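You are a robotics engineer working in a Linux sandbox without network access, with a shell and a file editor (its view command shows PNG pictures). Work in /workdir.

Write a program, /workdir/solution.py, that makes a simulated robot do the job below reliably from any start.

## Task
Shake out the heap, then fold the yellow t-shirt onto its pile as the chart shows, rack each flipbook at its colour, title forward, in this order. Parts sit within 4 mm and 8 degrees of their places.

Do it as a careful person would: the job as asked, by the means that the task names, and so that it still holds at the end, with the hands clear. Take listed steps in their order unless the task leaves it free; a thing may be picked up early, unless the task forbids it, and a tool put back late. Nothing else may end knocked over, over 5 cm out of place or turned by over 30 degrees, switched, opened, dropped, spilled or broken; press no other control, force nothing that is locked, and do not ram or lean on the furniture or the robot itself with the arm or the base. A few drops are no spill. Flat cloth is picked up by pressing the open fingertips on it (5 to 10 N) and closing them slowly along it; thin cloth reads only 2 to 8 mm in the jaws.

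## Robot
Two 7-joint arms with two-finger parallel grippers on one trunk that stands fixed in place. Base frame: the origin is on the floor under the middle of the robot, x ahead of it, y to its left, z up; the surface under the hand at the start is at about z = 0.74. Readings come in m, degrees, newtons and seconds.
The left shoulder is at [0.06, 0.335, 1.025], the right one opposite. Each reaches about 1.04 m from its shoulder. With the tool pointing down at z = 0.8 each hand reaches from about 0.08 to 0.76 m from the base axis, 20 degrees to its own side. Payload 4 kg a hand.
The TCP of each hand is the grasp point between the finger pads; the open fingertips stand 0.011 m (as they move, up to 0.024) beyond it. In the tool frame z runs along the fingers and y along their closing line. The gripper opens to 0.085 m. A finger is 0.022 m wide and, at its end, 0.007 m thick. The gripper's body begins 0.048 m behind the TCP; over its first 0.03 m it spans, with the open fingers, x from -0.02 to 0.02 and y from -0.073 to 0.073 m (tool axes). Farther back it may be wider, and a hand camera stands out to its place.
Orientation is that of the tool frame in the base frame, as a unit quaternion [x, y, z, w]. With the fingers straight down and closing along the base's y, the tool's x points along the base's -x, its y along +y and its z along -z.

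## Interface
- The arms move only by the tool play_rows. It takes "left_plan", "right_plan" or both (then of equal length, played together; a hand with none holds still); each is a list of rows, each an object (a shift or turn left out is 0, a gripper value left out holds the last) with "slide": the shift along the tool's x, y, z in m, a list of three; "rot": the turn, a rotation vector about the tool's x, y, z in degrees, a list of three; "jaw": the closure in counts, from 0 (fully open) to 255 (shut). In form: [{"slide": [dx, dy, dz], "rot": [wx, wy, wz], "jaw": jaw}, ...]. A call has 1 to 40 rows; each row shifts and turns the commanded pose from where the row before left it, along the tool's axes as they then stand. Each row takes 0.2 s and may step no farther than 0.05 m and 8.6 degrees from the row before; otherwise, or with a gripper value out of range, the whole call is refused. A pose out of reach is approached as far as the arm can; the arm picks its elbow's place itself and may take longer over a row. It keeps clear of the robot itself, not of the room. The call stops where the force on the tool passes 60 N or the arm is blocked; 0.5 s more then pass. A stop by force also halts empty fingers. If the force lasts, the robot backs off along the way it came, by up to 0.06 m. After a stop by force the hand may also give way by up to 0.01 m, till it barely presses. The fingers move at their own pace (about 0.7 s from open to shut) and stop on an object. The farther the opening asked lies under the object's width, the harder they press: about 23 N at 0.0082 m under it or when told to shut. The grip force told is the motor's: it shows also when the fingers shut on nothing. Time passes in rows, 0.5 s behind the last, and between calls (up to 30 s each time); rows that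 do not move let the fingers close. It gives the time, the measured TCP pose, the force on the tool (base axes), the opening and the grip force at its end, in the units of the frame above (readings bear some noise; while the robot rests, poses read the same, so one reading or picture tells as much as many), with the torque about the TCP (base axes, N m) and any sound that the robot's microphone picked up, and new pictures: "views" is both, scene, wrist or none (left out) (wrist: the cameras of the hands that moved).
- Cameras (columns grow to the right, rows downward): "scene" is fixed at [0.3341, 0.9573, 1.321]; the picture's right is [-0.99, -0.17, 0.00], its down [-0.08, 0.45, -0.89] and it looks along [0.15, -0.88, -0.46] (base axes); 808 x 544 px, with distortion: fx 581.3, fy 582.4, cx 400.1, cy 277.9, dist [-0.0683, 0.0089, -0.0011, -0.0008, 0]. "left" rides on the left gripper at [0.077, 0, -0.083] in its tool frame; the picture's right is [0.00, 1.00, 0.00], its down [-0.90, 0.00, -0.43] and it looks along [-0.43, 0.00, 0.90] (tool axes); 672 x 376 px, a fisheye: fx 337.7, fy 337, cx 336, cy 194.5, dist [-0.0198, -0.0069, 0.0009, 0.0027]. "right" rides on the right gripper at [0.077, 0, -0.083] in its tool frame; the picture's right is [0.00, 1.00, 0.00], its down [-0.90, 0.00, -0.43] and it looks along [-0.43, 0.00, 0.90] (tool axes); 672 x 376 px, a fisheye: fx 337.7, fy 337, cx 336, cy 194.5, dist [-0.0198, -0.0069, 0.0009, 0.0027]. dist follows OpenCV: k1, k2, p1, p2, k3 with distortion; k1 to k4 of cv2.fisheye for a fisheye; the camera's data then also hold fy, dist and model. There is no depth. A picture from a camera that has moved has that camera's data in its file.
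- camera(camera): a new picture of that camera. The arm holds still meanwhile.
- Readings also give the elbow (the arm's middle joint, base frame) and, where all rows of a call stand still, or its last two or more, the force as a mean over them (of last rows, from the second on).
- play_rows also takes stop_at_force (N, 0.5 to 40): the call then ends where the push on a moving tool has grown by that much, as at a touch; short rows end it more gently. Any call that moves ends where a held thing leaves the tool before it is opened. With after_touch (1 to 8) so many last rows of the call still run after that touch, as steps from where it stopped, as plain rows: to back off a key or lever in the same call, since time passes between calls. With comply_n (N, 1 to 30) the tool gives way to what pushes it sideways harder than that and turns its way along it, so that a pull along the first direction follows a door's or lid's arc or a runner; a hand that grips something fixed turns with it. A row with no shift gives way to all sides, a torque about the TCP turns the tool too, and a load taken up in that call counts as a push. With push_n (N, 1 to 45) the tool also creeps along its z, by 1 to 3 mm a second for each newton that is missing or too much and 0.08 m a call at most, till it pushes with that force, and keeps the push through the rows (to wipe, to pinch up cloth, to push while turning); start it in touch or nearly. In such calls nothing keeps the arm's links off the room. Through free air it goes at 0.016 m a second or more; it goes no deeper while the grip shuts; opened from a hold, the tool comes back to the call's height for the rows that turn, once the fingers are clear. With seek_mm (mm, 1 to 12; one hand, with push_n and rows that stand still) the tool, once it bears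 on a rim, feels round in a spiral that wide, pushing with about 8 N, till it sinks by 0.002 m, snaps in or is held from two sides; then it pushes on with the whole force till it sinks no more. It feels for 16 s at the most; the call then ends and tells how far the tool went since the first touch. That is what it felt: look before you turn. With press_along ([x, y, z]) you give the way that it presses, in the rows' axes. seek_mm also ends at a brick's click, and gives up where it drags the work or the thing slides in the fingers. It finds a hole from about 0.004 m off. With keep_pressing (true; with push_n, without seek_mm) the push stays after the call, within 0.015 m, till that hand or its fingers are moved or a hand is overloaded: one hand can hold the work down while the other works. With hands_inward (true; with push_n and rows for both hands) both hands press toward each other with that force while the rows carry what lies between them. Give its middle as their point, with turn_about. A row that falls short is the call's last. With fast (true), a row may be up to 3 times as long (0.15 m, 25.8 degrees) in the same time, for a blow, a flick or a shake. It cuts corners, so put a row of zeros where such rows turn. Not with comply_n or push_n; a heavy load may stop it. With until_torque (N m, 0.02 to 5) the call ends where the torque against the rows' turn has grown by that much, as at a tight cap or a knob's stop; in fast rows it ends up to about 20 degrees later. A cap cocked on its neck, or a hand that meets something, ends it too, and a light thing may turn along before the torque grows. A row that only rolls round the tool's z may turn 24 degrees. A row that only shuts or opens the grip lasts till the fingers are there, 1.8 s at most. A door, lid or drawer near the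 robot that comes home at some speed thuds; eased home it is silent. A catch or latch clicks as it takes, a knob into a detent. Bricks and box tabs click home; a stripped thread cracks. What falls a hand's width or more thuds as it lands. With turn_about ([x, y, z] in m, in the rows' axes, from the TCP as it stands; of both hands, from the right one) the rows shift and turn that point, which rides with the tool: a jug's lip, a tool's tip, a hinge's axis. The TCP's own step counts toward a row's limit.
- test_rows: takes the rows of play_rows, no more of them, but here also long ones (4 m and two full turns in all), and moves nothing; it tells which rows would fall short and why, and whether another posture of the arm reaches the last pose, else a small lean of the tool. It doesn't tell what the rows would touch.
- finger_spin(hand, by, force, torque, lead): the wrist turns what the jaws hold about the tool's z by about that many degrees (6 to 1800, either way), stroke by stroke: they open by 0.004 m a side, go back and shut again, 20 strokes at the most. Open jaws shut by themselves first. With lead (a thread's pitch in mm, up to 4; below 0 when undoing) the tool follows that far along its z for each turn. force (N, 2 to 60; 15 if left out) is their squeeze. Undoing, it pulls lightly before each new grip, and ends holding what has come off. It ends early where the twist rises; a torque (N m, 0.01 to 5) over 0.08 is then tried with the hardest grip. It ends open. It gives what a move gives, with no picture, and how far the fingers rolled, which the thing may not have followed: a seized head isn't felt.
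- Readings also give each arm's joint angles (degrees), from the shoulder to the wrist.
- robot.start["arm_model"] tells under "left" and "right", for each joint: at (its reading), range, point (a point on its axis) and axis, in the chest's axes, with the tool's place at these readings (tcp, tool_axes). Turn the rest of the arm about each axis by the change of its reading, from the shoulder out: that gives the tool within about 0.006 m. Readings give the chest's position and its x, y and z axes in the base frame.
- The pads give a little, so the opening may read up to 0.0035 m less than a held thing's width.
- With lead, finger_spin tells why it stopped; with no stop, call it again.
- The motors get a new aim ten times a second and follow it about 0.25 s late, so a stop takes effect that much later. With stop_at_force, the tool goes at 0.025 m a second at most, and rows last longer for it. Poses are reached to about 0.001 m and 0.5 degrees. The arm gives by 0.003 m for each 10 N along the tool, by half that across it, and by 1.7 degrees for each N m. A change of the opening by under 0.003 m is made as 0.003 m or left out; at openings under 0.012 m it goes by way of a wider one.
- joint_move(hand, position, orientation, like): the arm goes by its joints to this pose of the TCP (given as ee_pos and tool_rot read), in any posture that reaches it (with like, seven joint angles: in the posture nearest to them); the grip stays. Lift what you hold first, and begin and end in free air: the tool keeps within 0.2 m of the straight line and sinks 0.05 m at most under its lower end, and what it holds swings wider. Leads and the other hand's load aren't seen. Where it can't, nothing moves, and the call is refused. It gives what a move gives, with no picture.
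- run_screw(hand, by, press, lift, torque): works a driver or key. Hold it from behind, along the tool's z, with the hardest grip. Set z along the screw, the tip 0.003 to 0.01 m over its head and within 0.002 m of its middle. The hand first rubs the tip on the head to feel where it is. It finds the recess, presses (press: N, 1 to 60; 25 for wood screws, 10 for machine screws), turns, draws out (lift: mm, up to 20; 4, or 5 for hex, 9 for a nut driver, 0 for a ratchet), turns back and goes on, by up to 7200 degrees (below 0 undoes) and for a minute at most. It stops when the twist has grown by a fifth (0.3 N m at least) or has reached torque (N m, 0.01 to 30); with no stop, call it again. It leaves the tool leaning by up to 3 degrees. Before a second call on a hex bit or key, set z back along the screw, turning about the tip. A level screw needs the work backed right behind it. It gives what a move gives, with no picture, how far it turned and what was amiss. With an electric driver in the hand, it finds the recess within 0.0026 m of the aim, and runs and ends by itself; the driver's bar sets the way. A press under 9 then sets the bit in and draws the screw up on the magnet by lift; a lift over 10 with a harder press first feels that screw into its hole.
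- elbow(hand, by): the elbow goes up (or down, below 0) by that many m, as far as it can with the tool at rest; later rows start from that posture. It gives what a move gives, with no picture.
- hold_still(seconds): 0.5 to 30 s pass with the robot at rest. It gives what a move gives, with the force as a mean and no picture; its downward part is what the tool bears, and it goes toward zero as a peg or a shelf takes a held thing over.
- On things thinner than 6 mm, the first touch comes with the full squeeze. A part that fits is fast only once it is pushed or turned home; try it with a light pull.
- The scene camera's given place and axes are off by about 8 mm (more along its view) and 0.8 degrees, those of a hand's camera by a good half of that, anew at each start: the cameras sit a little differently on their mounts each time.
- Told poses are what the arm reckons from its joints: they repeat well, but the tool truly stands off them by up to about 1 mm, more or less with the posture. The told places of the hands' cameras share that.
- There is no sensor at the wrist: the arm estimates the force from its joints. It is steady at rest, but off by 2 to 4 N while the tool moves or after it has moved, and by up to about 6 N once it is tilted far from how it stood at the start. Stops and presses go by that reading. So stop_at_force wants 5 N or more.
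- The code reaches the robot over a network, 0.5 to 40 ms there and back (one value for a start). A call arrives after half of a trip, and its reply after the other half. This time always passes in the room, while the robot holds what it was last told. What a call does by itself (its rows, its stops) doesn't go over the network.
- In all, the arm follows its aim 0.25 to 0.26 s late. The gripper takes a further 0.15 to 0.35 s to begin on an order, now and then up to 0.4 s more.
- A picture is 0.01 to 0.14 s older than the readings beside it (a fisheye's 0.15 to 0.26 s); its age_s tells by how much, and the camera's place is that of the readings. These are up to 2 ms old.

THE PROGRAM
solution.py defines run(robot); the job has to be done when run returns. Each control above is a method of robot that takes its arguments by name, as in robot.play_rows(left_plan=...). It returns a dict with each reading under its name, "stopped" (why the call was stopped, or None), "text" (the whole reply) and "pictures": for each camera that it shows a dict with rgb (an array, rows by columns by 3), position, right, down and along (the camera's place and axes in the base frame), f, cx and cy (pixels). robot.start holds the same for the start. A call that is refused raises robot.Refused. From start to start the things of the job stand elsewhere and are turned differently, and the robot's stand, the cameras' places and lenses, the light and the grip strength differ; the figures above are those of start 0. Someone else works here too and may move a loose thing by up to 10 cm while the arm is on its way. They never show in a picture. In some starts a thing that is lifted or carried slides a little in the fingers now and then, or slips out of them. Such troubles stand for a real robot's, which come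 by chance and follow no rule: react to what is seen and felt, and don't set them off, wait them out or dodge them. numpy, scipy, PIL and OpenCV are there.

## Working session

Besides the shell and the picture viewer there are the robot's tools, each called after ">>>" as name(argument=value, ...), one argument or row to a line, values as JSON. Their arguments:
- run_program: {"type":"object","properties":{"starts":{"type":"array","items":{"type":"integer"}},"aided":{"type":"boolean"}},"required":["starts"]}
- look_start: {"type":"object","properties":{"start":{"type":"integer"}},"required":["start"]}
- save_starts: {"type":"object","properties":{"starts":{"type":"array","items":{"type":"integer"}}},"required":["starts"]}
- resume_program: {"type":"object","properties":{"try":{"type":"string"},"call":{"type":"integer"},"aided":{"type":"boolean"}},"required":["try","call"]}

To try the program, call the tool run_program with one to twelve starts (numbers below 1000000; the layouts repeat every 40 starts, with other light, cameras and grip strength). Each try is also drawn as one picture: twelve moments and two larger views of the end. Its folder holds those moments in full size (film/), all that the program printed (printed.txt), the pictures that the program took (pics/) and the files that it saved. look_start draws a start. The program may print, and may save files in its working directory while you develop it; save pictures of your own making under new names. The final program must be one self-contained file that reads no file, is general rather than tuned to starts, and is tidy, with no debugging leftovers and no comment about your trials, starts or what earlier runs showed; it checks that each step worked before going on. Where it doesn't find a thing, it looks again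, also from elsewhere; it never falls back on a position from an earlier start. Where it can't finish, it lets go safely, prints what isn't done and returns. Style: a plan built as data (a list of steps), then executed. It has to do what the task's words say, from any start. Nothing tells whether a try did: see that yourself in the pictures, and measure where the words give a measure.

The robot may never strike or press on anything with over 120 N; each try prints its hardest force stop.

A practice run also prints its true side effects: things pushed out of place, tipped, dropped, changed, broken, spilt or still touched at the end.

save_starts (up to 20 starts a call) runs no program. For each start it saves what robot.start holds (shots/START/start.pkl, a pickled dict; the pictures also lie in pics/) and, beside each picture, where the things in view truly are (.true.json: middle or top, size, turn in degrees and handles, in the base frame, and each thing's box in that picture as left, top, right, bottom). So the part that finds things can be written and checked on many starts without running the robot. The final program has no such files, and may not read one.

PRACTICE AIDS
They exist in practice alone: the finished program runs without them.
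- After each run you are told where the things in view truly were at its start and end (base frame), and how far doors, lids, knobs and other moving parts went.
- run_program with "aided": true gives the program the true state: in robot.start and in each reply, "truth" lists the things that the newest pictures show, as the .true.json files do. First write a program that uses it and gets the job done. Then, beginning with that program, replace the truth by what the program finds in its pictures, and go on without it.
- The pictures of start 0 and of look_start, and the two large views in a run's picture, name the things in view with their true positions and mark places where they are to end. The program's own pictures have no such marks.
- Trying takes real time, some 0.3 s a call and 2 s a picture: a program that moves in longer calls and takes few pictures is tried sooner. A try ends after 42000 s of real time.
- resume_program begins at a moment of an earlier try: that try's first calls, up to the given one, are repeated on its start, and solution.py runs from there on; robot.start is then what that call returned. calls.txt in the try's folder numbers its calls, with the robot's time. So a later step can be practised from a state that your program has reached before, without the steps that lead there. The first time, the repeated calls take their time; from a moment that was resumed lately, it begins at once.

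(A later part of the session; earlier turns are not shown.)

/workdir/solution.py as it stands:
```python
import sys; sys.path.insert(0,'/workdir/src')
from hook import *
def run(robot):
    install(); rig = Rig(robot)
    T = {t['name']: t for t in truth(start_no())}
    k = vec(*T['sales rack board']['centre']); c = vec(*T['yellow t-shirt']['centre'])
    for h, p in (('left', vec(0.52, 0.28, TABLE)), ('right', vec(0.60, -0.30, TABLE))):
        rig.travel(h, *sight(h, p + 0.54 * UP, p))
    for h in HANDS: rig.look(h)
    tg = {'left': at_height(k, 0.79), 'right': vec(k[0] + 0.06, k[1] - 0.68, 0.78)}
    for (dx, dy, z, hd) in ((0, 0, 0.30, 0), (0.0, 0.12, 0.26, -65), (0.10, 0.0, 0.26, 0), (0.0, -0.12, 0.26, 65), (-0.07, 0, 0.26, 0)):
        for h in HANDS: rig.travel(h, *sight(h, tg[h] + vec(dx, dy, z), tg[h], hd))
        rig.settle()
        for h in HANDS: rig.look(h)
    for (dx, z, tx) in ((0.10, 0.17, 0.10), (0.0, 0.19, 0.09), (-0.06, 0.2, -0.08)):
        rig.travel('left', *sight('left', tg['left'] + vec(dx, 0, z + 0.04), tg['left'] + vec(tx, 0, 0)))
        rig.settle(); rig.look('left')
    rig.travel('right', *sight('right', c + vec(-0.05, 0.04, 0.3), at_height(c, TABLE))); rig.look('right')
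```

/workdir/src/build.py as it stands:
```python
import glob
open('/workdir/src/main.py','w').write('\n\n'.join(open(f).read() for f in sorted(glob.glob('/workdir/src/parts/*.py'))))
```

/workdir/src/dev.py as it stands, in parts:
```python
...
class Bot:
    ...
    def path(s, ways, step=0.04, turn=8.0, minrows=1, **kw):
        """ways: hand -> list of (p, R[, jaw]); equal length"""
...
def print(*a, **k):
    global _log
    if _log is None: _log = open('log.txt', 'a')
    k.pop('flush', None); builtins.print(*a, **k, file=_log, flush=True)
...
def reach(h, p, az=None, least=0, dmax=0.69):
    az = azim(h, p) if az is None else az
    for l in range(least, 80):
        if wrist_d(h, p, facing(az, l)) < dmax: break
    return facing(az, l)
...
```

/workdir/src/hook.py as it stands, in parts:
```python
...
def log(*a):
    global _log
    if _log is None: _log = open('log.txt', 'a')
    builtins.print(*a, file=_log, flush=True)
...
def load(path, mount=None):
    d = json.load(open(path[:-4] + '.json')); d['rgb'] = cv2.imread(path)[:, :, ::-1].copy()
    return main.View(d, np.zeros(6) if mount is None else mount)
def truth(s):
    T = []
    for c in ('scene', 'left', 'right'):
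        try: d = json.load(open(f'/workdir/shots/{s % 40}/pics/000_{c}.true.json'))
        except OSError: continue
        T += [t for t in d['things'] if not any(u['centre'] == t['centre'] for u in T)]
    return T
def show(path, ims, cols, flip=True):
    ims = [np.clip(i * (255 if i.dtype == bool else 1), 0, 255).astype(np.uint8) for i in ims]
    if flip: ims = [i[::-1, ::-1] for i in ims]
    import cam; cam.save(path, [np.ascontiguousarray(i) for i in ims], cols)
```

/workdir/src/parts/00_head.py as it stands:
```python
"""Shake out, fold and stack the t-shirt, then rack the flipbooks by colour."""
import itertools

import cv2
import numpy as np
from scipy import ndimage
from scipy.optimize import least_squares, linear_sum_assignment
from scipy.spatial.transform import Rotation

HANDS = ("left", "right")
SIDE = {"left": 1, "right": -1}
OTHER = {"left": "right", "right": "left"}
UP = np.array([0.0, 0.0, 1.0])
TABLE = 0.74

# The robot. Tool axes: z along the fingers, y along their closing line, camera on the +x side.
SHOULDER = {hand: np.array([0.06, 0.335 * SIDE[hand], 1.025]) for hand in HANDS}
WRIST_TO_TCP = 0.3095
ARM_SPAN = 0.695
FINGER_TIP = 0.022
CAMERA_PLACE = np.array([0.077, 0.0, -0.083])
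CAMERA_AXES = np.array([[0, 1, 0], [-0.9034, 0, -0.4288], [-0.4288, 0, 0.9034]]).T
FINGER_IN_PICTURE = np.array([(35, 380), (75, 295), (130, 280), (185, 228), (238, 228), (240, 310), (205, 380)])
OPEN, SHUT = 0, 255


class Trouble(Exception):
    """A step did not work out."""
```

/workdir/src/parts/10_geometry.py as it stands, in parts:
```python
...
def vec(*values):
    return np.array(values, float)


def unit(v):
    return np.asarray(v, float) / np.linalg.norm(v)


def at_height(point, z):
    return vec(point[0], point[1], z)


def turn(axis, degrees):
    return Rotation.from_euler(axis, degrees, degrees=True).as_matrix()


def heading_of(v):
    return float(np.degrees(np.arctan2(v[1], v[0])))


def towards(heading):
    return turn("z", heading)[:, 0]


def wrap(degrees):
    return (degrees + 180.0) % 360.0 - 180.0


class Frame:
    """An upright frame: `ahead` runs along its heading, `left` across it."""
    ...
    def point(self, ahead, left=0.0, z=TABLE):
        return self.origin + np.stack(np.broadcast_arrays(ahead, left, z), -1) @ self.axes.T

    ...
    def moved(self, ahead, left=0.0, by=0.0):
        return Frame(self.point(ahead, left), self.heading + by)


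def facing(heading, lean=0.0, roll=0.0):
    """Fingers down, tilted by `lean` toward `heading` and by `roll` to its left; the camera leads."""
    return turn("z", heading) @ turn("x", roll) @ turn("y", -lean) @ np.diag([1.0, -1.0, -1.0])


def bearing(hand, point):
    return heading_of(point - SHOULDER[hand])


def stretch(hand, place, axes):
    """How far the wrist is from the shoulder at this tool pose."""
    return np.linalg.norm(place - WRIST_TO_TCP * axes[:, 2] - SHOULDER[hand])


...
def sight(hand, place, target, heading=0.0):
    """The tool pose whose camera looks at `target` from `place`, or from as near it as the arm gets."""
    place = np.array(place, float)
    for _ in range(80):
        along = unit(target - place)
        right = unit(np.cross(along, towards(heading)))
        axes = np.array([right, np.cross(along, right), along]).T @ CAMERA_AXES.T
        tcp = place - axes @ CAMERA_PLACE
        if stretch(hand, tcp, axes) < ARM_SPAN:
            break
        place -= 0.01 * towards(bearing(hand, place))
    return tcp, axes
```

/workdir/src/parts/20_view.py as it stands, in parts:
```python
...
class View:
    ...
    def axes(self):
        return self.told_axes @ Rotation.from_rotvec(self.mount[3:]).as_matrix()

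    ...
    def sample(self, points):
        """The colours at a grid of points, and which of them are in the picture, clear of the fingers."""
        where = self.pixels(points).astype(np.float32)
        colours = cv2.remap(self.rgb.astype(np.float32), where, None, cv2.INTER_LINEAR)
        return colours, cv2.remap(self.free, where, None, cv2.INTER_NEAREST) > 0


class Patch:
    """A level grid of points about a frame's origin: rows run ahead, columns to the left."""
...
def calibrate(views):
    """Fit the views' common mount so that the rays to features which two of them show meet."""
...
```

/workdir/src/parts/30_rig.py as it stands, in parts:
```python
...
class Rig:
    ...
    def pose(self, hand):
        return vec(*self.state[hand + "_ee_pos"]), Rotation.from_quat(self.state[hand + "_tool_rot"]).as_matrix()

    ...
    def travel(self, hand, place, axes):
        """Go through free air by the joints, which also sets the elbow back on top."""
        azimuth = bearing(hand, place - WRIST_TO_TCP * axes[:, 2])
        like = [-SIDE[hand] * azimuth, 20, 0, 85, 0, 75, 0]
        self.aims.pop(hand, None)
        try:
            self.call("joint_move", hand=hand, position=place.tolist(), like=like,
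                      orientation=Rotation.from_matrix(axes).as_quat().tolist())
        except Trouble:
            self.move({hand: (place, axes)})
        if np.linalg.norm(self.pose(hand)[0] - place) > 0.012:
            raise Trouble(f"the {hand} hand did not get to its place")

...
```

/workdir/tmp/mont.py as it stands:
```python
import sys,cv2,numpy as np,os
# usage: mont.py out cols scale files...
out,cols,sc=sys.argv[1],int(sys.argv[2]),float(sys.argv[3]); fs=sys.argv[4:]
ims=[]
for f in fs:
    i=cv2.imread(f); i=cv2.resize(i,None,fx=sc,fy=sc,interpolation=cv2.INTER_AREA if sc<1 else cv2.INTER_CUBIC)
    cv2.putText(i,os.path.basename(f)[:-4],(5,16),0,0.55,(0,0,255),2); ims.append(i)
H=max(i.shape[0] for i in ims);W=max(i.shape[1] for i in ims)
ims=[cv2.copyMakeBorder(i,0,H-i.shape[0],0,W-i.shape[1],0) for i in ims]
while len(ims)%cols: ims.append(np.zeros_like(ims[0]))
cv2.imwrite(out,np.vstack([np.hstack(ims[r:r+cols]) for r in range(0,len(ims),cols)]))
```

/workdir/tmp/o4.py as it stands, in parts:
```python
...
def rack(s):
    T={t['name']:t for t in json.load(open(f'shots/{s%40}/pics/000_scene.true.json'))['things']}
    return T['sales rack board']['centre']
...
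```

```bash
cd /workdir; python3 - <<'E'
import re
p='src/parts/00_head.py'; s=open(p).read()
s=s.replace("WRIST_TO_TCP = 0.3095\nARM_SPAN = 0.695\n","UPPER_ARM, FOREARM, WRIST_TO_TCP = 0.4208, 0.3143, 0.3095\nARM_FOLDED, ARM_SPAN = 0.275, 0.695\n")
open(p,'w').write(s)
p='src/parts/10_geometry.py'; s=open(p).read()
s=s.replace('''        if stretch(hand, tcp, axes) < ARM_SPAN:
            break
        place -= 0.01 * towards(bearing(hand, place))
    return tcp, axes
''','''        span = stretch(hand, tcp, axes)
        if ARM_FOLDED < span < ARM_SPAN:
            break
        place += 0.01 * towards(bearing(hand, place)) * (1 if span <= ARM_FOLDED else -1)
    return tcp, axes


def elbow_up(hand, place, axes):
    """The joint angles that give a tool pose with the elbow on top."""
    wrist = place - WRIST_TO_TCP * axes[:, 2] - SHOULDER[hand]
    span = np.linalg.norm(wrist)

    def corner(a, b, opposite):
        return np.degrees(np.arccos(np.clip((a * a + b * b - opposite ** 2) / (2 * a * b), -1, 1)))

    swing = heading_of(wrist)
    shoulder = np.degrees(np.arccos(wrist[2] / span)) - corner(UPPER_ARM, span, FOREARM)
    elbow = 180.0 - corner(UPPER_ARM, FOREARM, span)
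    wrist_turn = (turn("z", swing) @ turn("y", shoulder + elbow)).T @ axes @ turn("z", 180)
    roll = heading_of(wrist_turn[:, 2])
    roll = roll if abs(roll) < 100 else wrap(roll + 180)
    rest = turn("z", -roll) @ wrist_turn
    pitch, spin = heading_of(rest[[2, 0], 2]), heading_of(rest[1, [1, 0]])
    side = SIDE[hand]
    return [float(angle) for angle in (-side * swing, shoulder, 0, elbow, side * roll, pitch, side * spin)]
''')
open(p,'w').write(s)
p='src/parts/30_rig.py'; s=open(p).read()
s=s.replace('''        azimuth = bearing(hand, place - WRIST_TO_TCP * axes[:, 2])
        like = [-SIDE[hand] * azimuth, 20, 0, 85, 0, 75, 0]
''','').replace("like=like,","like=elbow_up(hand, place, axes),")
open(p,'w').write(s)
E
python3 src/build.py; cat > tmp/t1.py <<'E'
import sys; sys.path.insert(0,'/workdir/src')
from hook import *
import glob
st=pickle.load(open('shots/7/start.pkl','rb'))
def fk(h,q):
    m=st['arm_model'][h]; p=np.array(m['tcp']); R=np.array(m['tool_axes']).T
    for i in range(6,-1,-1):
        r=Rotation.from_rotvec(np.radians(q[i]-m['at'][i])*unit(m['axis'][i])).as_matrix(); p=r@(p-m['point'][i])+m['point'][i]; R=r@R
    return p+vec(0,0,1.025),R
for h in HANDS:
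  for p,R in ((vec(.5,.1,.9),facing(-65,25)),(vec(.6,-.1,.8),facing(40,60,20)),(vec(.4,0,.8),facing(-90,28))):
    q=elbow_up(h,p,R); p2,R2=fk(h,q); print(h,np.round(q),p2-p,np.degrees(Rotation.from_matrix(R.T@R2).magnitude()))
for s in (47,32,18,37,20,2,31,13):
    for h in HANDS:
        m=np.zeros(6); V=[load(f,m) for f in sorted(glob.glob(f'runs/020_start{s}/pics/*_{h}.png'))[1:6]]
        t=time.time(); out=[]
        for sub in (V,V[1:5],[V[1],V[2],V[4]]):
            ok=calibrate(sub); out.append(np.round(np.r_[m[:3]*1000,np.degrees(m[3:])],2))
        print(s,h,ok,*out,'%.1f'%(time.time()-t))
E
python3 tmp/t1.py
```

```text
left [ 17.  26.   0. 110. -36.  32.  77.] [-0.0002 -0.0063  0.    ] 0.008229547710794273
left [ 60.  96.   0.   0.  59. 106. -83.] [-0.0081  0.007   0.0013] 0.007647852746515765
left [ 29.  38.   0. 117. -68.  26. 124.] [-0.0003 -0.0062  0.    ] 0.010164155581457177
right [  55.   60.    0.   40.   21.   93. -122.] [-0.0012  0.0057 -0.0001] 0.003858128556754731
right [  3.  56.   0. 120.  49. -60. -26.] [-0.0003  0.0062 -0.0001] 0.0032820265456771146
right [  55.   55.    0.   74.   16.   75. -152.] [-0.0012  0.0057 -0.0001] 0.0024008401714674544
47 left True [-1.42 -1.81 -4.7  -0.21 -0.12  0.03] [-1.39 -2.02 -0.1  -0.25 -0.12  0.05] [-1.32 -1.67  0.03 -0.21 -0.13  0.01] 2.5
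47 right True [-0.88  2.06  0.85  0.48 -0.36 -0.03] [-1.12  1.25  0.89  0.33 -0.31  0.14] [-0.85  0.53  0.48  0.2  -0.36  0.06] 2.4
32 left True [ 0.93 -1.77 -0.76  0.08 -0.14  0.03] [ 0.74 -1.49 -0.43  0.12 -0.1   0.06] [ 0.7  -0.48 -0.14  0.24 -0.09  0.07] 2.1
32 right True [-5.36 -0.9   5.71 -0.63  0.17 -0.  ] [-5.43 -0.21  0.64 -0.5   0.17 -0.01] [-5.39  0.67  0.27 -0.32  0.16 -0.06] 2.4
18 left True [ 4.87 -0.29 -2.74 -0.05  0.01  0.04] [ 4.92  0.04 -0.2  -0.01 -0.02 -0.05] [ 4.84  0.07 -0.1  -0.01 -0.   -0.01] 2.9
18 right True [ 2.28 -0.14  8.59  0.1  -0.06  0.01] [ 2.69  0.33  1.44  0.18 -0.13 -0.05] [ 2.4  -0.56  7.82  0.05 -0.07  0.04] 2.3
37 left True [ 3.47  0.34 -1.62 -0.02 -0.   -0.37] [ 2.73  1.21 -0.15  0.13  0.15  0.02] [ 2.66  0.4  -0.19 -0.    0.15 -0.01] 2.3
37 right True [-2.71  0.01  5.46 -0.03  0.23  0.1 ] [-3.   -0.09  7.52 -0.04  0.3   0.28] [-2.29 -0.08  6.84 -0.03  0.15 -0.03] 2.4
20 left True [2.25 1.05 2.19 0.44 0.29 0.08] [2.45 0.74 0.08 0.38 0.25 0.02] [ 2.52  0.44 -0.01  0.35  0.24 -0.01] 2.7
20 right True [-4.23  3.59 -4.56 -0.27 -0.13 -0.19] [-5.5   3.53 -1.36 -0.26  0.12  0.04] [-5.05  3.24 -0.38 -0.27  0.04 -0.03] 2.4
2 left True [-0.11 -0.65  0.93  0.15  0.03 -0.11] [-0.27 -0.6   0.01  0.13  0.07 -0.02] [-0.27 -0.79  0.01  0.11  0.06 -0.03] 2.7
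2 right True [-1.62  0.82 -7.61  0.11 -0.1  -0.41] [-1.8   0.46 -0.42  0.05 -0.05 -0.32] [-2.47  0.68 -0.4   0.1   0.08 -0.07] 2.7
31 left True [ 0.06 -2.7   6.8  -0.78 -0.4   0.23] [-1.27 -1.74  0.16 -0.61 -0.13  0.73] [ 0.42 -0.92 -0.02 -0.43 -0.47  0.04] 2.8
31 right True [ 2.93  0.4   1.28  0.39 -0.36  0.03] [ 3.75 -0.08 -0.48  0.31 -0.52 -0.2 ] [ 1.12 -0.13 -0.03  0.35  0.01  0.84] 2.7
13 left True [ 1.55 -0.86 -6.3  -0.15 -0.17  0.07] [ 0.97 -0.66 -0.34 -0.14 -0.05  0.28] [ 1.5  -0.66 -0.1  -0.14 -0.16  0.08] 2.5
13 right True [ 1.29  0.91  0.75  0.1   0.07 -0.04] [ 0.66  0.73 -0.71  0.06  0.19  0.08] [ 1.03  0.44  0.22  0.08  0.12 -0.02] 2.2
```

```bash
cd /workdir; python3 tmp/mont.py tmp/m.png 3 0.7 runs/020_start20/pics/0{05,11,18,25,32,39,43,47,51}_left.png runs/020_start32/pics/0{05_left,06_right,11_left}.png
```

```text
(no output)
```

View /workdir/tmp/m.png

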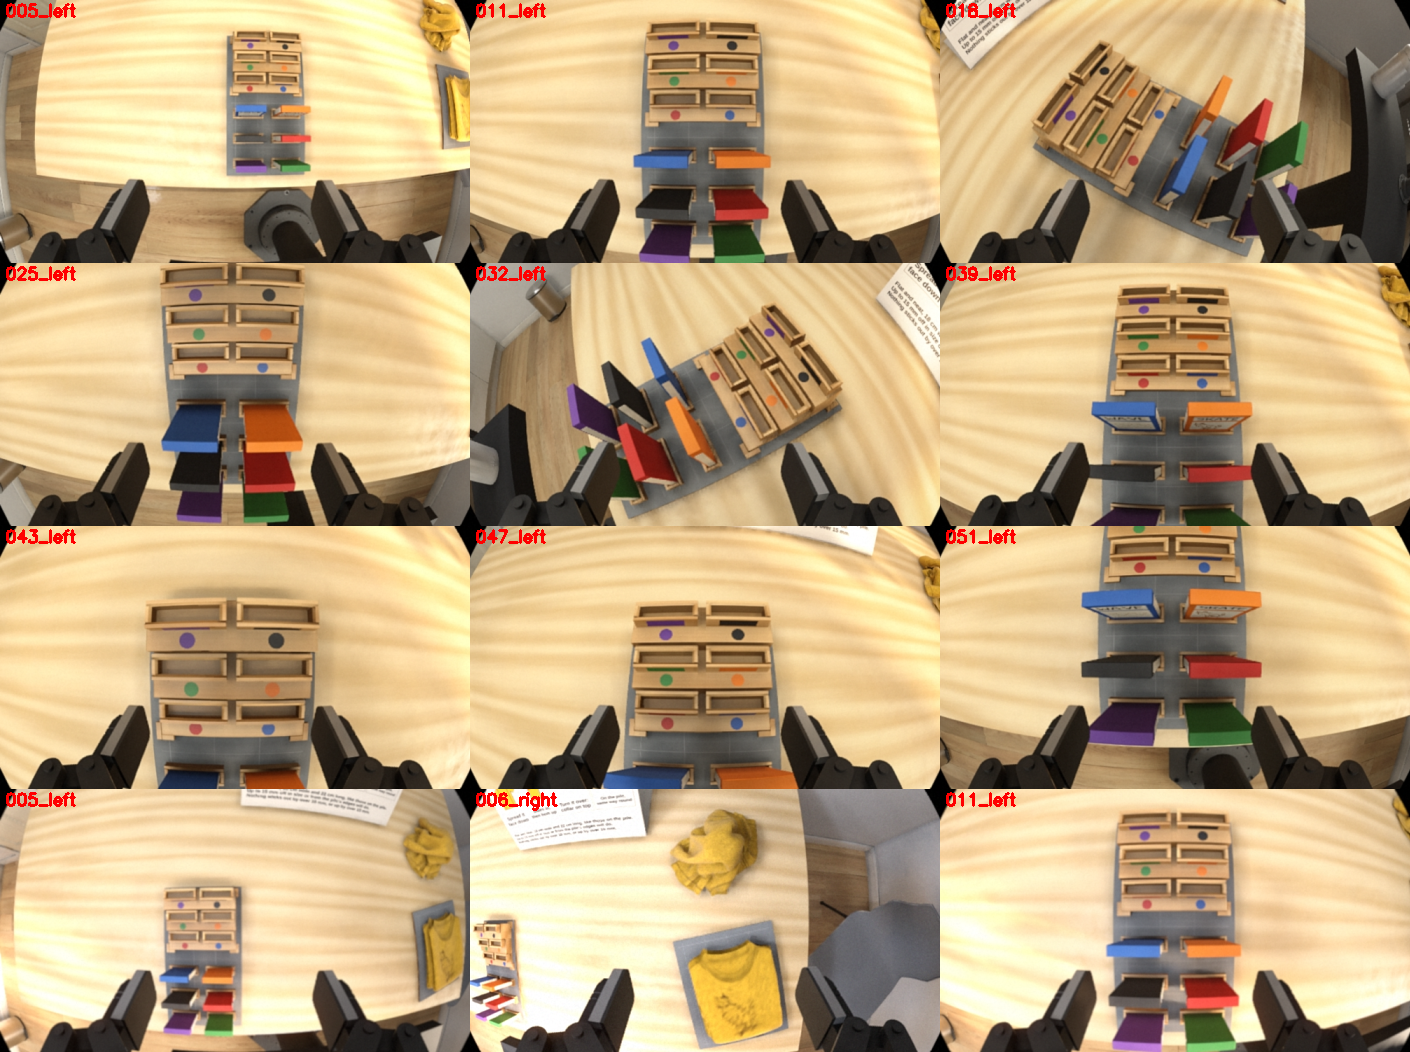

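```bash
cd /workdir; cat > tmp/t2.py <<'E'
import sys; sys.path.insert(0,'/workdir/src')
from hook import *
import glob
def blob(v,p,r=0.011):
    P=Patch(Frame(p),r,r,p[2],0.0004); c,ok=v.sample(P.points)
    if not ok.all(): return None
    L=np.log(c+8); ring=np.hypot(P.ahead[:,None],P.left[None])>r*0.85
    d=np.linalg.norm(L-np.median(L[ring],0),axis=2); m=d>0.5*np.percentile(d,90)
    m=ndimage.binary_opening(m,iterations=6); lab,n=ndimage.label(m)
    if not n: return None
    i=np.argmax(np.bincount(lab.ravel())[1:])+1; q=P.point(*ndimage.center_of_mass(lab==i))
    return q,np.sqrt((lab==i).sum()/np.pi)*0.0008
ims=[]
for s in (20,18,31,37):
    k=np.array([t for t in truth(s) if t['name']=='sales rack board'][0]['centre'])
    m=np.zeros(6); V=[load(f,m) for f in sorted(glob.glob(f'runs/020_start{s}/pics/*_left.png'))[1:]]
    calibrate(V); print(s,np.round(np.r_[m[:3]*1000,np.degrees(m[3:])],2))
    for i,(dx,z) in enumerate(((0.032,0.764),(0.076,0.778),(0.12,0.795))):
      for dy in (0.038,-0.038):
        p=vec(k[0]+dx,k[1]+dy,z)
        for it in range(3):
            A=np.zeros((3,3));b=np.zeros(3);ds=[]
            for v in [V[j] for j in (1,2,3,4,6)]:
                o=blob(v,p)
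                if o is None: continue
                u=unit(o[0]-v.place); M=np.eye(3)-np.outer(u,u); A+=M;b+=M@v.place; ds.append(o[1])
            p=np.linalg.solve(A,b)
        print('   ',p-at_height(k,0),np.round(np.median(ds),4))
    if s==20:
        for z in (0.781,0.797,0.813):
            P=Patch(Frame(k+vec(0.088,0,0)),0.08,0.085,z,0.00035); ims.append(V[6].sample(P.points)[0])
        for z in (0.781,0.797,0.813):
            P=Patch(Frame(k+vec(0.088,0,0)),0.08,0.085,z,0.00035); ims.append(V[4].sample(P.points)[0])
show('tmp/m.png',ims,3)
E
python3 tmp/t2.py
```

```text
20 [2.28 0.71 4.38 0.4  0.29 0.07]
    [0.0318 0.0384 0.7584] 0.0122
    [ 0.0315 -0.0374  0.7585] 0.0124
    [0.0759 0.0383 0.7781] 0.0123
    [ 0.0759 -0.0376  0.7784] 0.0116
    [0.1197 0.0382 0.798 ] 0.0127
    [ 0.1196 -0.0378  0.7977] 0.0127
18 [ 5.23 -0.43 -4.38 -0.07 -0.02  0.01]
    [0.0296 0.037  0.7579] 0.0125
    [ 0.0294 -0.0391  0.758 ] 0.0126
    [0.074  0.0369 0.7775] 0.0127
    [ 0.0739 -0.0393  0.7776] 0.0122
    [0.1179 0.0368 0.7971] 0.013
    [ 0.1178 -0.0394  0.7972] 0.0128
31 [ 0.35 -2.76  5.32 -0.8  -0.44  0.13]
    [0.0296 0.0361 0.7702] 0.0123
    [ 0.0297 -0.0369  0.7705] 0.0123
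    [0.0776 0.0377 0.7782] 0.012
    [ 0.0778 -0.0382  0.7788] 0.0122
    [0.1215 0.0377 0.7983] 0.0126
    [ 0.1215 -0.0381  0.7986] 0.0128
37 [ 2.67  0.97 -4.03  0.09  0.15 -0.34]
    [0.0315 0.0389 0.7582] 0.0118
    [ 0.0313 -0.0371  0.7583] 0.0121
    [0.0758 0.0389 0.7778] 0.012
    [ 0.0755 -0.0372  0.778 ] 0.0117
    [0.1197 0.0387 0.7978] 0.0126
    [ 0.1197 -0.0373  0.7975] 0.0121
```

View /workdir/tmp/m.png

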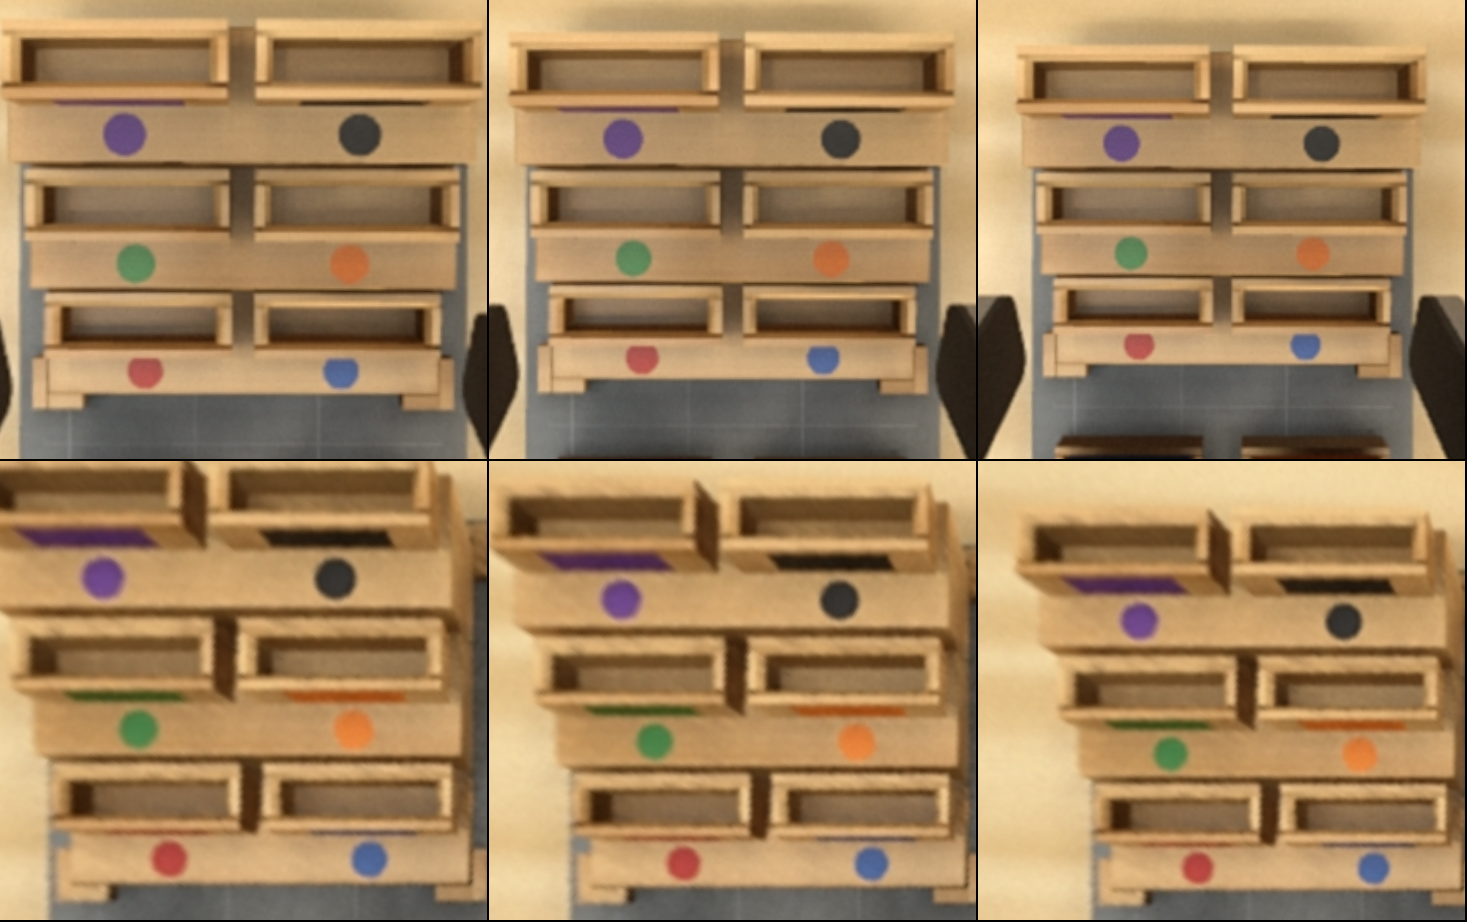

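```bash
cd /workdir; cat >> src/parts/00_head.py <<'E'
E
python3 - <<'E'
p='/workdir/src/parts/00_head.py'; s=open(p).read()
s=s.replace('''OPEN, SHUT = 0, 255
''','''OPEN, SHUT = 0, 255

# The rack, in a frame between the dots of its middle tier: (ahead, left, height) of each colour dot.
BOARD_TOP = TABLE + 0.009
DOTS = np.array([(0.044 * (tier - 1), 0.038 * side, BOARD_TOP + 0.009 + 0.02 * tier)
                 for tier in range(3) for side in (1, -1)])
DOT_RADIUS, DOT_TO_POCKET, POCKET_DEPTH = 0.0062, 0.0208, 0.016
BOOK_THICK, BOOK_WIDE, BOOK_TALL = 0.012, 0.056, 0.104
''')
open(p,'w').write(s)
E
cat > src/parts/40_findrack.py <<'E'
# ---------------------------------------------------------------- finding the rack and the books

def shades(colours):
    """Colours as brightness (at half weight) and two opponent tints, all logarithmic."""
    red, green, blue = np.moveaxis(np.log(np.asarray(colours, np.float32) + 16.0), -1, 0)
    return np.stack([(red + green + blue) / 6.0, red - green, (red + green) / 2.0 - blue], -1)


def disc(radius):
    span = np.arange(-int(radius) - 1, int(radius) + 2)
    return np.clip(radius + 0.5 - np.hypot(span[:, None], span[None, :]), 0, 1).astype(np.float32)


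def dot_contrast(view, patch):
    """How much a dot-sized disc at each point differs from the plain wood to both sides of it."""
    colours, seen = view.sample(patch.points)
    kernel = disc(DOT_RADIUS / patch.pitch)
    mean = cv2.filter2D(shades(colours), -1, kernel / kernel.sum())
    gap = round(2.6 * DOT_RADIUS / patch.pitch)
    before, after = np.roll(mean, gap, 1), np.roll(mean, -gap, 1)
    contrast = np.linalg.norm(mean - (before + after) / 2, axis=-1) - np.linalg.norm(before - after, axis=-1)
    wooden = np.minimum(before[..., 2], after[..., 2]) > 0.05
    return np.maximum(contrast, 0.0) * (seen & wooden)


def spot_rack(view):
    """The rack's frame, roughly, from its pattern of six dots; None if the view does not show it."""
    best, pitch = (0.0, None), 0.002
    for heading in range(-30, 31, 5):
        frame = Frame(view.place, heading)
        patches = [Patch(frame, 0.36, 0.6, z, pitch) for z in DOTS[::2, 2]]
        maps = [ndimage.maximum_filter(dot_contrast(view, patch), 3) for patch in patches]
        scores = np.sort([np.roll(maps[i // 2], -np.round(dot[:2] / pitch).astype(int), (0, 1))
                          for i, dot in enumerate(DOTS)], 0)
        score = scores[:3].mean(0) * (scores[0] > 0.02)
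        if score.max() > best[0]:
            cell = np.unravel_index(score.argmax(), score.shape)
            best = (score.max(), Frame(patches[0].point(*cell), heading))
    return best[1] if best[0] > 0.15 else None


def measure_rack(view, rack):
    """The rack's exact frame and its dots' colours (None where one is hidden), or None."""
    places, colours = {}, [None] * len(DOTS)
    for i, dot in enumerate(DOTS):
        patch = Patch(rack.moved(*dot[:2]), 0.014, 0.032, dot[2], 0.0004)
        near = np.hypot(patch.ahead[:, None], patch.left[None, :]) < 0.009
        contrast = dot_contrast(view, patch) * near
        if contrast.max() < 0.12:
            continue
        row, column = np.unravel_index(contrast.argmax(), contrast.shape)
        patch = Patch(Frame(patch.point(row, column), rack.heading), 0.0085, 0.012, dot[2], 0.0004)
        sample = view.sample(patch.points)[0]
        radius = np.hypot(patch.ahead[:, None], patch.left[None, :])
        colour, wood = np.median(sample[radius < 0.003], 0), np.median(sample[:, [0, -1]], (0, 1))
        inside = (sample - wood) @ (colour - wood) > 0.5 * np.sum((colour - wood) ** 2)
        inside = ndimage.binary_opening(inside & (radius < 0.0085), disc(10) > 0.5)
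        if 0.7 < inside.sum() * patch.pitch ** 2 / (np.pi * DOT_RADIUS ** 2) < 1.3:
            places[i], colours[i] = patch.point(*ndimage.center_of_mass(inside))[:2], colour
    if len(places) < 4:
        return None
    model, found = DOTS[list(places)], np.array(list(places.values()))

    def misses(pose):
        return (Frame(pose, pose[2]).point(*model.T)[:, :2] - found).ravel()

    fit = least_squares(misses, [*rack.origin[:2], rack.heading], loss="cauchy", f_scale=0.0007,
                        x_scale=[0.001, 0.001, 1.0])
    return (Frame(fit.x, fit.x[2]), colours) if np.median(np.abs(fit.fun)) < 0.0015 else None


def find_book(view, around, reach, colour, top):
    """The frame of the top face, at height `top`, of the upright book of this colour; or None."""
    best, pitch = (0.0, None), 0.001
    size = (round(BOOK_WIDE / pitch) - 1, round(BOOK_THICK / pitch) - 1)
    for by in (0, -6, 6, -12, 12):
        patch = Patch(around.moved(0, 0, by), reach[0] + 0.02, reach[1] + 0.04, top, pitch)
        sample, seen = view.sample(patch.points)
        alike = np.exp(-np.sum((shades(sample) - shades(colour)) ** 2, -1) / 0.45 ** 2) * seen
        inner = cv2.boxFilter(alike, -1, size, normalize=False)
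        outer = cv2.boxFilter(alike, -1, (size[0] + 8, size[1] + 8), normalize=False)
        score = inner / np.prod(size) - 0.6 * (outer - inner) / (8 * sum(size) + 64)
        if score.max() > best[0]:
            cell = np.unravel_index(score.argmax(), score.shape)
            best = (score.max(), Frame(patch.point(*cell), patch.frame.heading))
    if best[0] < 0.12:
        return None
    patch = Patch(best[1], 0.014, 0.038, top, 0.0003)
    sample = view.sample(patch.points)[0]
    core = (np.abs(patch.ahead[:, None]) < 0.003) & (np.abs(patch.left[None, :]) < 0.02)
    same = np.linalg.norm(shades(sample) - np.median(shades(sample[core]), 0), axis=-1) < 0.16
    labels = ndimage.label(ndimage.binary_opening(same, np.ones((15, 15))))[0]
    face = labels == np.bincount(labels[core], minlength=2)[1:].argmax() + 1
    if not 0.6 < face.sum() * patch.pitch ** 2 / (BOOK_THICK * BOOK_WIDE) < 1.35:
        return best[1]
    cells = np.argwhere(face)
    spine = np.linalg.eigh(np.cov(cells.T))[1][:, 1]
    return Frame(patch.point(*cells.mean(0)), best[1].heading - np.degrees(np.arctan(spine[0] / spine[1])))
E
python3 src/build.py; cat > tmp/t3.py <<'E'
import sys; sys.path.insert(0,'/workdir/src')
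from hook import *
import glob
order=[(-0.025,.042),(-0.08,-.042)]
# dots order: front L(red),R(blue), mid L(green),R(orange), back L(purple),R(black)
B=[(-0.08,-.042),(-0.025,.042),(-0.135,-.042),(-0.025,-.042),(-0.135,.042),(-0.08,.042)]
for s in (20,18,31,37,47,32,2,13):
    k=np.array([t for t in truth(s) if t['name']=='sales rack board'][0]['centre'])
    m=np.zeros(6); V=[load(f,m) for f in sorted(glob.glob(f'runs/020_start{s}/pics/*_left.png'))[1:]]
    t=time.time(); r=spot_rack(V[0]); print(s,'spot',None if r is None else (r.origin-k,r.heading),'%.1f'%(time.time()-t))
    if r is None: r=Frame(k+vec(.076,0,0))
    calibrate(V[:5])
    for j in (1,3,6):
        if j>=len(V): continue
        o=measure_rack(V[j],r)
        if o is None: print('   none',j); continue
        print('   view',j,(o[0].origin-k)[:2],'%.2f'%o[0].heading,[None if c is None else c.astype(int).tolist() for c in o[1]] if j==1 else '')
        if j==1: cols=o[1]
    for j in (0,1,8):
        if j>=len(V): continue
        out=[]
        for c,b in zip(cols,B):
            f=None if c is None else find_book(V[j],r.moved(-0.155),(0.09,0.07),c,0.853)
            out.append(None if f is None else np.round(np.r_[((f.origin-k)[:2]-b)*1000,f.heading],1).tolist())
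        print('   books',j,out)
E
python3 tmp/t3.py
```

```text
20 spot (array([ 0.0715,  0.0045, -0.75  ]), 0.0) 3.3
   view 1 [0.0763 0.0005] -0.21 [[180, 78, 72], [77, 98, 146], [84, 136, 80], [227, 128, 59], [111, 74, 136], [54, 52, 48]]
   view 3 [0.0762 0.0001] -0.26 
   view 6 [0.0752 0.0003] -0.20 
   books 0 [[0.6, 2.8, -0.1], [0.6, 0.0, -0.2], [0.5, 2.5, -0.2], [0.0, 1.3, -0.4], [0.7, 0.4, -0.3], [1.5, 1.5, 0.0]]
   books 1 [[-0.2, 0.7, 0.1], [0.5, -0.2, -0.4], [-0.2, -0.7, -1.7], [0.6, -0.1, -0.0], [-0.2, 1.3, 0.7], [-61.6, -137.6, -12.0]]
   books 8 [[0.4, 0.7, -0.2], [0.6, -0.2, 0.2], [-0.3, 2.5, -0.1], [0.2, -0.1, 0.1], [-0.1, -3.2, 0.1], [-0.5, -1.8, -3.0]]
18 spot (array([ 0.0728,  0.0043, -0.75  ]), 0.0) 3.1
   view 1 [ 0.0732 -0.0009] -0.19 [[162, 69, 72], [66, 91, 151], [71, 121, 80], [199, 114, 58], [92, 63, 130], [46, 45, 48]]
   view 3 [ 0.0733 -0.0011] -0.18 
   view 6 [ 0.0736 -0.0011] -0.15 
   books 0 [[-0.3, 1.6, -0.2], [-1.0, 1.0, -0.4], [93.4, 59.1, -12.0], [-0.8, 1.0, 0.4], [118.8, 29.3, 0.0], [95.8, 32.3, 0.0]]
   books 1 [[-1.1, -0.3, -0.5], [-1.3, -1.9, -0.1], [-0.7, 0.5, 0.7], [-1.1, -0.6, -0.2], [-0.7, -1.9, -0.6], [-0.7, -9.9, 2.7]]
   books 8 [[-1.3, -0.0, 0.0], [-2.3, -2.0, 0.2], [-0.9, 3.9, -0.2], [-2.6, -0.5, 0.1], [-0.8, -3.9, -0.2], [-2.9, -4.6, -6.1]]
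31 spot (array([ 0.0822, -0.0057, -0.75  ]), 0.0) 2.9
   view 1 [ 0.0771 -0.0003] -0.07 [[166, 78, 77], [69, 93, 143], [80, 129, 83], [210, 122, 61], [101, 72, 135], [51, 51, 51]]
   view 3 [0.0779 0.0001] -0.08 
   view 6 [ 0.077  -0.0008] -0.04 
   books 0 [[3.1, 0.7, -0.3], [2.3, 0.1, 0.6], [3.2, 0.8, 0.2], [2.2, -0.6, -0.1], [2.9, -0.5, -0.4], [2.6, 0.6, 1.0]]
   books 1 [[2.6, 0.5, 0.1], [2.8, -1.2, -0.1], [2.3, 0.1, -0.3], [3.1, 0.3, -0.1], [2.9, -0.6, -0.0], [2.3, -4.9, -1.3]]
   books 8 [[2.8, 0.4, -0.0], [1.8, -1.3, 0.3], [2.8, 3.1, 0.2], [1.8, 0.2, 0.2], [2.9, -2.3, -0.4], [-11.7, -61.7, 6.1]]
37 spot (array([ 0.0775,  0.0042, -0.75  ]), 0.0) 3.3
   view 1 [0.0751 0.0008] -0.23 [[166, 76, 76], [73, 98, 154], [80, 133, 86], [212, 124, 64], [106, 74, 144], [54, 53, 54]]
   view 3 [0.0749 0.0012] -0.28 
   view 6 [0.0759 0.0007] -0.14 
   books 0 [[86.3, -40.3, 12.0], [2.0, -1.7, 1.1], [155.1, -23.6, -12.0], [0.3, 0.4, -0.8], [153.5, -79.8, 0.0], [92.2, -80.1, 12.0]]
   books 1 [[1.3, 1.9, 0.4], [1.2, -1.1, -0.5], [2.0, 1.3, 0.1], [1.4, 1.2, -0.1], [1.8, 0.0, 0.1], [1.2, -8.7, 1.2]]
   books 8 [[1.6, 1.5, 0.3], [0.1, -1.2, 0.1], [2.2, 3.8, -0.2], [-0.2, 1.2, -0.0], [1.9, -2.8, -0.1], [1.2, -1.4, -0.7]]
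47 spot (array([ 0.0754, -0.0022, -0.75  ]), 0.0) 3.0
   view 1 [0.0763 0.0002] -0.03 [[148, 58, 59], [58, 78, 125], [66, 111, 68], [193, 103, 49], [91, 59, 117], [44, 41, 41]]
   view 3 [0.0761 0.0001] -0.08 
   books 0 [[0.7, 1.1, 0.5], [1.0, 0.2, 0.5], [0.9, 0.2, -0.4], [1.8, 0.2, 0.4], [0.9, 0.2, 0.5], [42.8, -16.7, -2.6]]
   books 1 [[-0.0, 0.1, 0.6], [0.5, -0.7, 0.1], [-0.2, -1.5, -0.5], [0.8, -0.3, -0.1], [-0.2, -0.8, 0.3], [0.4, -8.1, 3.0]]
32 spot (array([ 0.0717, -0.0015, -0.75  ]), 0.0) 2.9
   view 1 [0.0757 0.0008] -0.24 [[199, 86, 87], [80, 105, 166], [92, 148, 97], [245, 138, 72], [120, 83, 156], [61, 59, 60]]
   view 3 [0.0758 0.0008] -0.24 
   books 0 [[-0.3, 1.5, -0.4], [0.9, -2.5, -1.2], [0.8, 0.8, 0.1], [0.6, 0.9, -0.8], [0.7, 0.5, 0.5], [44.7, -29.5, 2.6]]
   books 1 [[-0.3, 1.9, 0.6], [0.3, -0.0, -0.3], [-0.4, 0.6, 0.0], [0.5, 0.5, 0.2], [-0.1, -0.1, -0.7], [-0.2, -3.8, -0.7]]
2 spot (array([ 0.0721, -0.001 , -0.75  ]), 0.0) 3.0
   view 1 [0.0759 0.0007] -0.07 [[199, 78, 74], [72, 102, 157], [82, 135, 81], [226, 123, 56], [111, 75, 139], [52, 50, 50]]
   view 3 [0.0759 0.0006] -0.11 
   books 0 [[1.5, 3.0, -0.1], [1.7, 0.9, 0.2], [6.5, -0.5, -6.0], [0.5, 3.0, 1.3], [12.1, 1.0, 0.0], [0.8, -8.7, -0.0]]
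   books 1 [[0.7, 1.4, 0.1], [0.9, 0.3, -0.2], [0.7, 0.6, -0.8], [0.9, 1.0, -0.5], [0.7, 0.6, 0.4], [0.7, -4.7, 0.1]]
13 spot (array([ 0.0757, -0.0041, -0.75  ]), 0.0) 3.3
   view 1 [ 0.0784 -0.0014] -0.33 [[160, 68, 68], [66, 87, 141], [75, 123, 79], [204, 115, 58], [101, 69, 136], [50, 48, 49]]
   view 3 [ 0.0784 -0.0015] -0.30 
   books 0 [[2.4, -0.7, -0.1], [3.8, -2.6, -0.7], [1.7, -0.4, -0.1], [2.5, -0.5, 0.1], [2.4, -1.4, -0.6], [-79.8, -102.2, -1.5]]
   books 1 [[0.7, -0.6, 0.4], [2.2, -1.3, -0.5], [-0.4, -1.9, -1.2], [2.3, -1.0, -0.0], [0.6, 0.0, 0.1], [1.3, -7.7, 1.6]]
```

```bash
cd /workdir; python3 - <<'E'
p='/workdir/src/parts/40_findrack.py'; s=open(p).read()
i=s.index('def find_book')
s=s[:i]+'''def book_face_score(view, patch, colour):
    """How well an even, sharply bounded face of a book's colour and cross-section fits at each point."""
    sample, seen = view.sample(patch.points)
    shade = shades(sample)
    thick, wide = round(BOOK_THICK / patch.pitch / 2), round(BOOK_WIDE / patch.pitch / 2)
    rim = round(0.002 / patch.pitch)
    inner = (2 * (wide - rim) + 1, 2 * (thick - rim) + 1)
    mean = cv2.blur(shade, inner)
    unevenness = np.sum(cv2.blur(shade ** 2, inner) - mean ** 2, -1)
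    edges = []
    for axis, half, strip in ((0, thick, (inner[0], rim | 1)), (1, wide, (rim | 1, inner[1]))):
        band = cv2.blur(shade, strip)
        step = np.linalg.norm(np.roll(band, rim, axis) - np.roll(band, -rim, axis), axis=-1)
        edges += [np.log(np.roll(step, side * half, axis) + 0.02) for side in (1, -1)]
    mismatch = np.sum((mean - shades(colour)) ** 2, -1) / 0.45 ** 2
    visible = cv2.blur(seen.astype(np.float32), inner) > 0.5
    return np.exp(np.mean(edges, 0) - mismatch) / (1.0 + unevenness / 0.08 ** 2) * visible


def find_book(view, around, reach, colour, top):
    """The frame of the top face, at height `top`, of the upright book of this colour; or None."""
    found = around
    for span, pitch, turns in ((reach, 0.001, range(-12, 13, 4)), ((0.002, 0.002), 0.0004, np.arange(-3, 3.1, 0.75))):
        fits = []
        for by in turns:
            patch = Patch(found.moved(0, 0, by), span[0] + 0.012, span[1] + 0.034, top, pitch)
            within = (np.abs(patch.ahead[:, None]) <= span[0]) & (np.abs(patch.left[None, :]) <= span[1])
            score = book_face_score(view, patch, colour) * within
            cell = np.unravel_index(score.argmax(), score.shape)
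            fits.append((score[cell], Frame(patch.point(*cell), patch.frame.heading)))
        best, found = max(fits, key=lambda fit: fit[0])
    found.score = best
    return found if best > 0.08 else None
'''
open(p,'w').write(s)
p='/workdir/tmp/t3.py'; s=open(p).read()
s=s.replace("f.heading],1)","f.heading,f.score*10],1)").replace("t=time.time(); r=spot_rack(V[0]); print(s,'spot',None if r is None else (r.origin-k,r.heading),'%.1f'%(time.time()-t))","r=None; print(s)").replace("for j in (1,3,6):","for j in (1,):").replace("print('   view'","0 and print('   view'")
open(p,'w').write(s)
E
python3 src/build.py; time python3 tmp/t3.py
```

```text
20
   books 0 [[0.4, 2.0, 0.0, 3.6], [0.6, 0.4, 0.0, 3.7], [0.4, 2.4, 0.0, 3.6], [-0.0, 1.6, 0.0, 4.1], [0.6, 0.6, -0.8, 3.3], [0.6, 1.0, -0.8, 1.1]]
   books 1 [[-0.8, 0.6, 0.0, 3.8], [0.6, 0.4, 0.0, 5.1], [-0.4, 0.6, -1.5, 5.7], [0.0, 0.4, -0.8, 4.6], [-0.4, 0.6, 0.8, 6.6], [-0.0, 0.4, 0.8, 3.0]]
   books 8 [[0.6, -0.0, 1.5, 3.1], [0.4, 0.4, -0.8, 6.1], [-0.6, 2.4, -3.0, 2.5], [0.4, -0.0, 0.0, 7.2], [-0.4, -0.6, 0.8, 5.4], [0.4, 0.4, 0.8, 3.0]]
18
   books 0 [[-0.4, 0.6, -0.8, 3.2], [-1.0, -0.0, -0.8, 2.8], None, [-1.4, 0.6, 0.0, 2.1], None, None]
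   books 1 [[-1.4, -0.4, 0.0, 4.8], [-1.4, -1.6, 0.0, 5.4], [-1.0, -0.0, 1.5, 5.0], [-1.6, -0.4, -0.8, 5.5], [-1.0, -1.6, -0.8, 5.0], [-1.0, -0.8, 1.5, 2.7]]
   books 8 [[-1.0, -0.4, 1.5, 4.3], [-2.4, -1.6, -0.8, 6.5], [53.6, 82.4, 1.5, 0.9], [-2.2, -0.4, 0.0, 7.2], [-1.0, -2.4, 0.8, 4.8], [-1.4, -1.6, 1.5, 2.8]]
31
   books 0 [[3.0, 0.4, 0.0, 3.6], [2.4, 0.0, 0.8, 4.0], [3.0, 1.0, 0.0, 3.7], [2.4, -0.0, 0.0, 3.5], [3.0, -0.4, 0.0, 3.4], [3.0, 0.4, 0.8, 1.8]]
   books 1 [[2.4, 0.4, 0.0, 2.7], [2.6, -1.0, 0.0, 5.3], [2.0, -0.0, 0.0, 5.7], [2.6, -0.0, 0.0, 5.1], [2.6, -0.6, 0.0, 5.8], [2.6, -1.0, 0.8, 3.0]]
   books 8 [[3.0, -0.0, 0.8, 2.8], [1.6, -1.0, -0.8, 5.9], [2.7, 1.6, -3.2, 2.8], [2.0, 0.4, 0.0, 6.5], [2.4, -2.4, 1.5, 3.6], [2.4, -2.0, 1.5, 2.7]]
37
   books 0 [None, [2.0, -2.0, 1.5, 1.4], None, [0.4, 1.0, 0.0, 1.4], None, [1.4, 0.6, 0.8, 1.0]]
   books 1 [[1.0, 1.4, 0.0, 3.2], [1.4, -0.4, 0.0, 4.8], [2.0, 1.0, 0.0, 4.7], [1.0, 1.0, 0.0, 4.3], [1.6, -0.0, 0.0, 5.1], [0.6, -1.0, -0.8, 2.8]]
   books 8 [[1.4, 1.0, 0.8, 3.0], [0.0, -0.6, -0.8, 5.9], [120.7, 29.1, 5.5, 0.9], [0.0, 1.0, 0.0, 6.5], [1.6, -1.6, 1.5, 3.6], [2.0, -0.6, 0.8, 3.0]]
47
   books 0 [[0.6, 1.0, 0.8, 3.7], [0.6, 0.4, 0.8, 2.9], [1.0, 0.6, 0.0, 3.4], [1.6, 0.6, 0.0, 3.7], [0.6, 0.4, 0.0, 3.4], [1.0, -0.0, 0.0, 1.7]]
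   books 1 [[-0.4, -0.4, 0.8, 4.2], [0.4, -0.4, 0.0, 5.3], [-0.4, -1.0, -0.8, 5.1], [0.4, -0.4, 0.0, 4.7], [-0.4, -0.6, 0.0, 5.4], [0.0, -1.4, 0.8, 2.5]]
32
   books 0 [[-0.0, 2.0, 0.0, 3.3], [1.0, -0.4, -0.8, 3.0], [1.0, 1.0, 0.0, 2.1], [0.6, 1.4, -0.8, 3.2], [0.6, 0.4, 0.8, 2.6], [1.0, -0.0, 0.8, 1.4]]
   books 1 [[-0.4, 1.0, 0.8, 3.6], [0.4, 0.4, 0.0, 5.0], [-0.6, 0.4, -0.8, 4.4], [-0.0, 0.6, 0.0, 4.4], [-0.4, 0.4, 0.0, 4.5], [0.0, -0.6, -1.5, 2.2]]
2
   books 0 [[1.4, 2.4, 0.0, 3.9], [1.4, 0.6, 0.0, 3.6], None, [0.6, 2.6, 1.5, 2.6], [16.5, 1.9, -15.0, 0.9], [1.0, 1.0, 1.5, 1.9]]
   books 1 [[0.4, 1.4, 0.0, 4.3], [0.6, 0.4, 0.0, 5.9], [0.2, 1.0, 0.0, 6.5], [0.6, 1.0, 0.0, 5.2], [0.4, 0.4, 0.8, 6.6], [1.0, 1.0, 2.2, 2.7]]
13
   books 0 [[2.0, -0.6, 0.0, 3.5], [2.6, -1.6, 0.0, 3.2], [1.6, -0.4, 0.0, 3.3], [2.4, -0.6, 0.0, 3.4], [2.4, -1.0, -0.8, 3.1], [2.4, -1.4, 0.8, 1.8]]
   books 1 [[0.2, -1.0, 0.0, 3.7], [2.0, -0.6, -0.8, 5.3], [-0.8, -1.8, -1.5, 4.5], [1.6, -1.0, 0.8, 4.5], [0.4, -0.0, 0.0, 5.3], [1.0, -1.0, 0.0, 2.7]]
real	0m29.823s
user	0m31.256s
sys	0m0.410s
```

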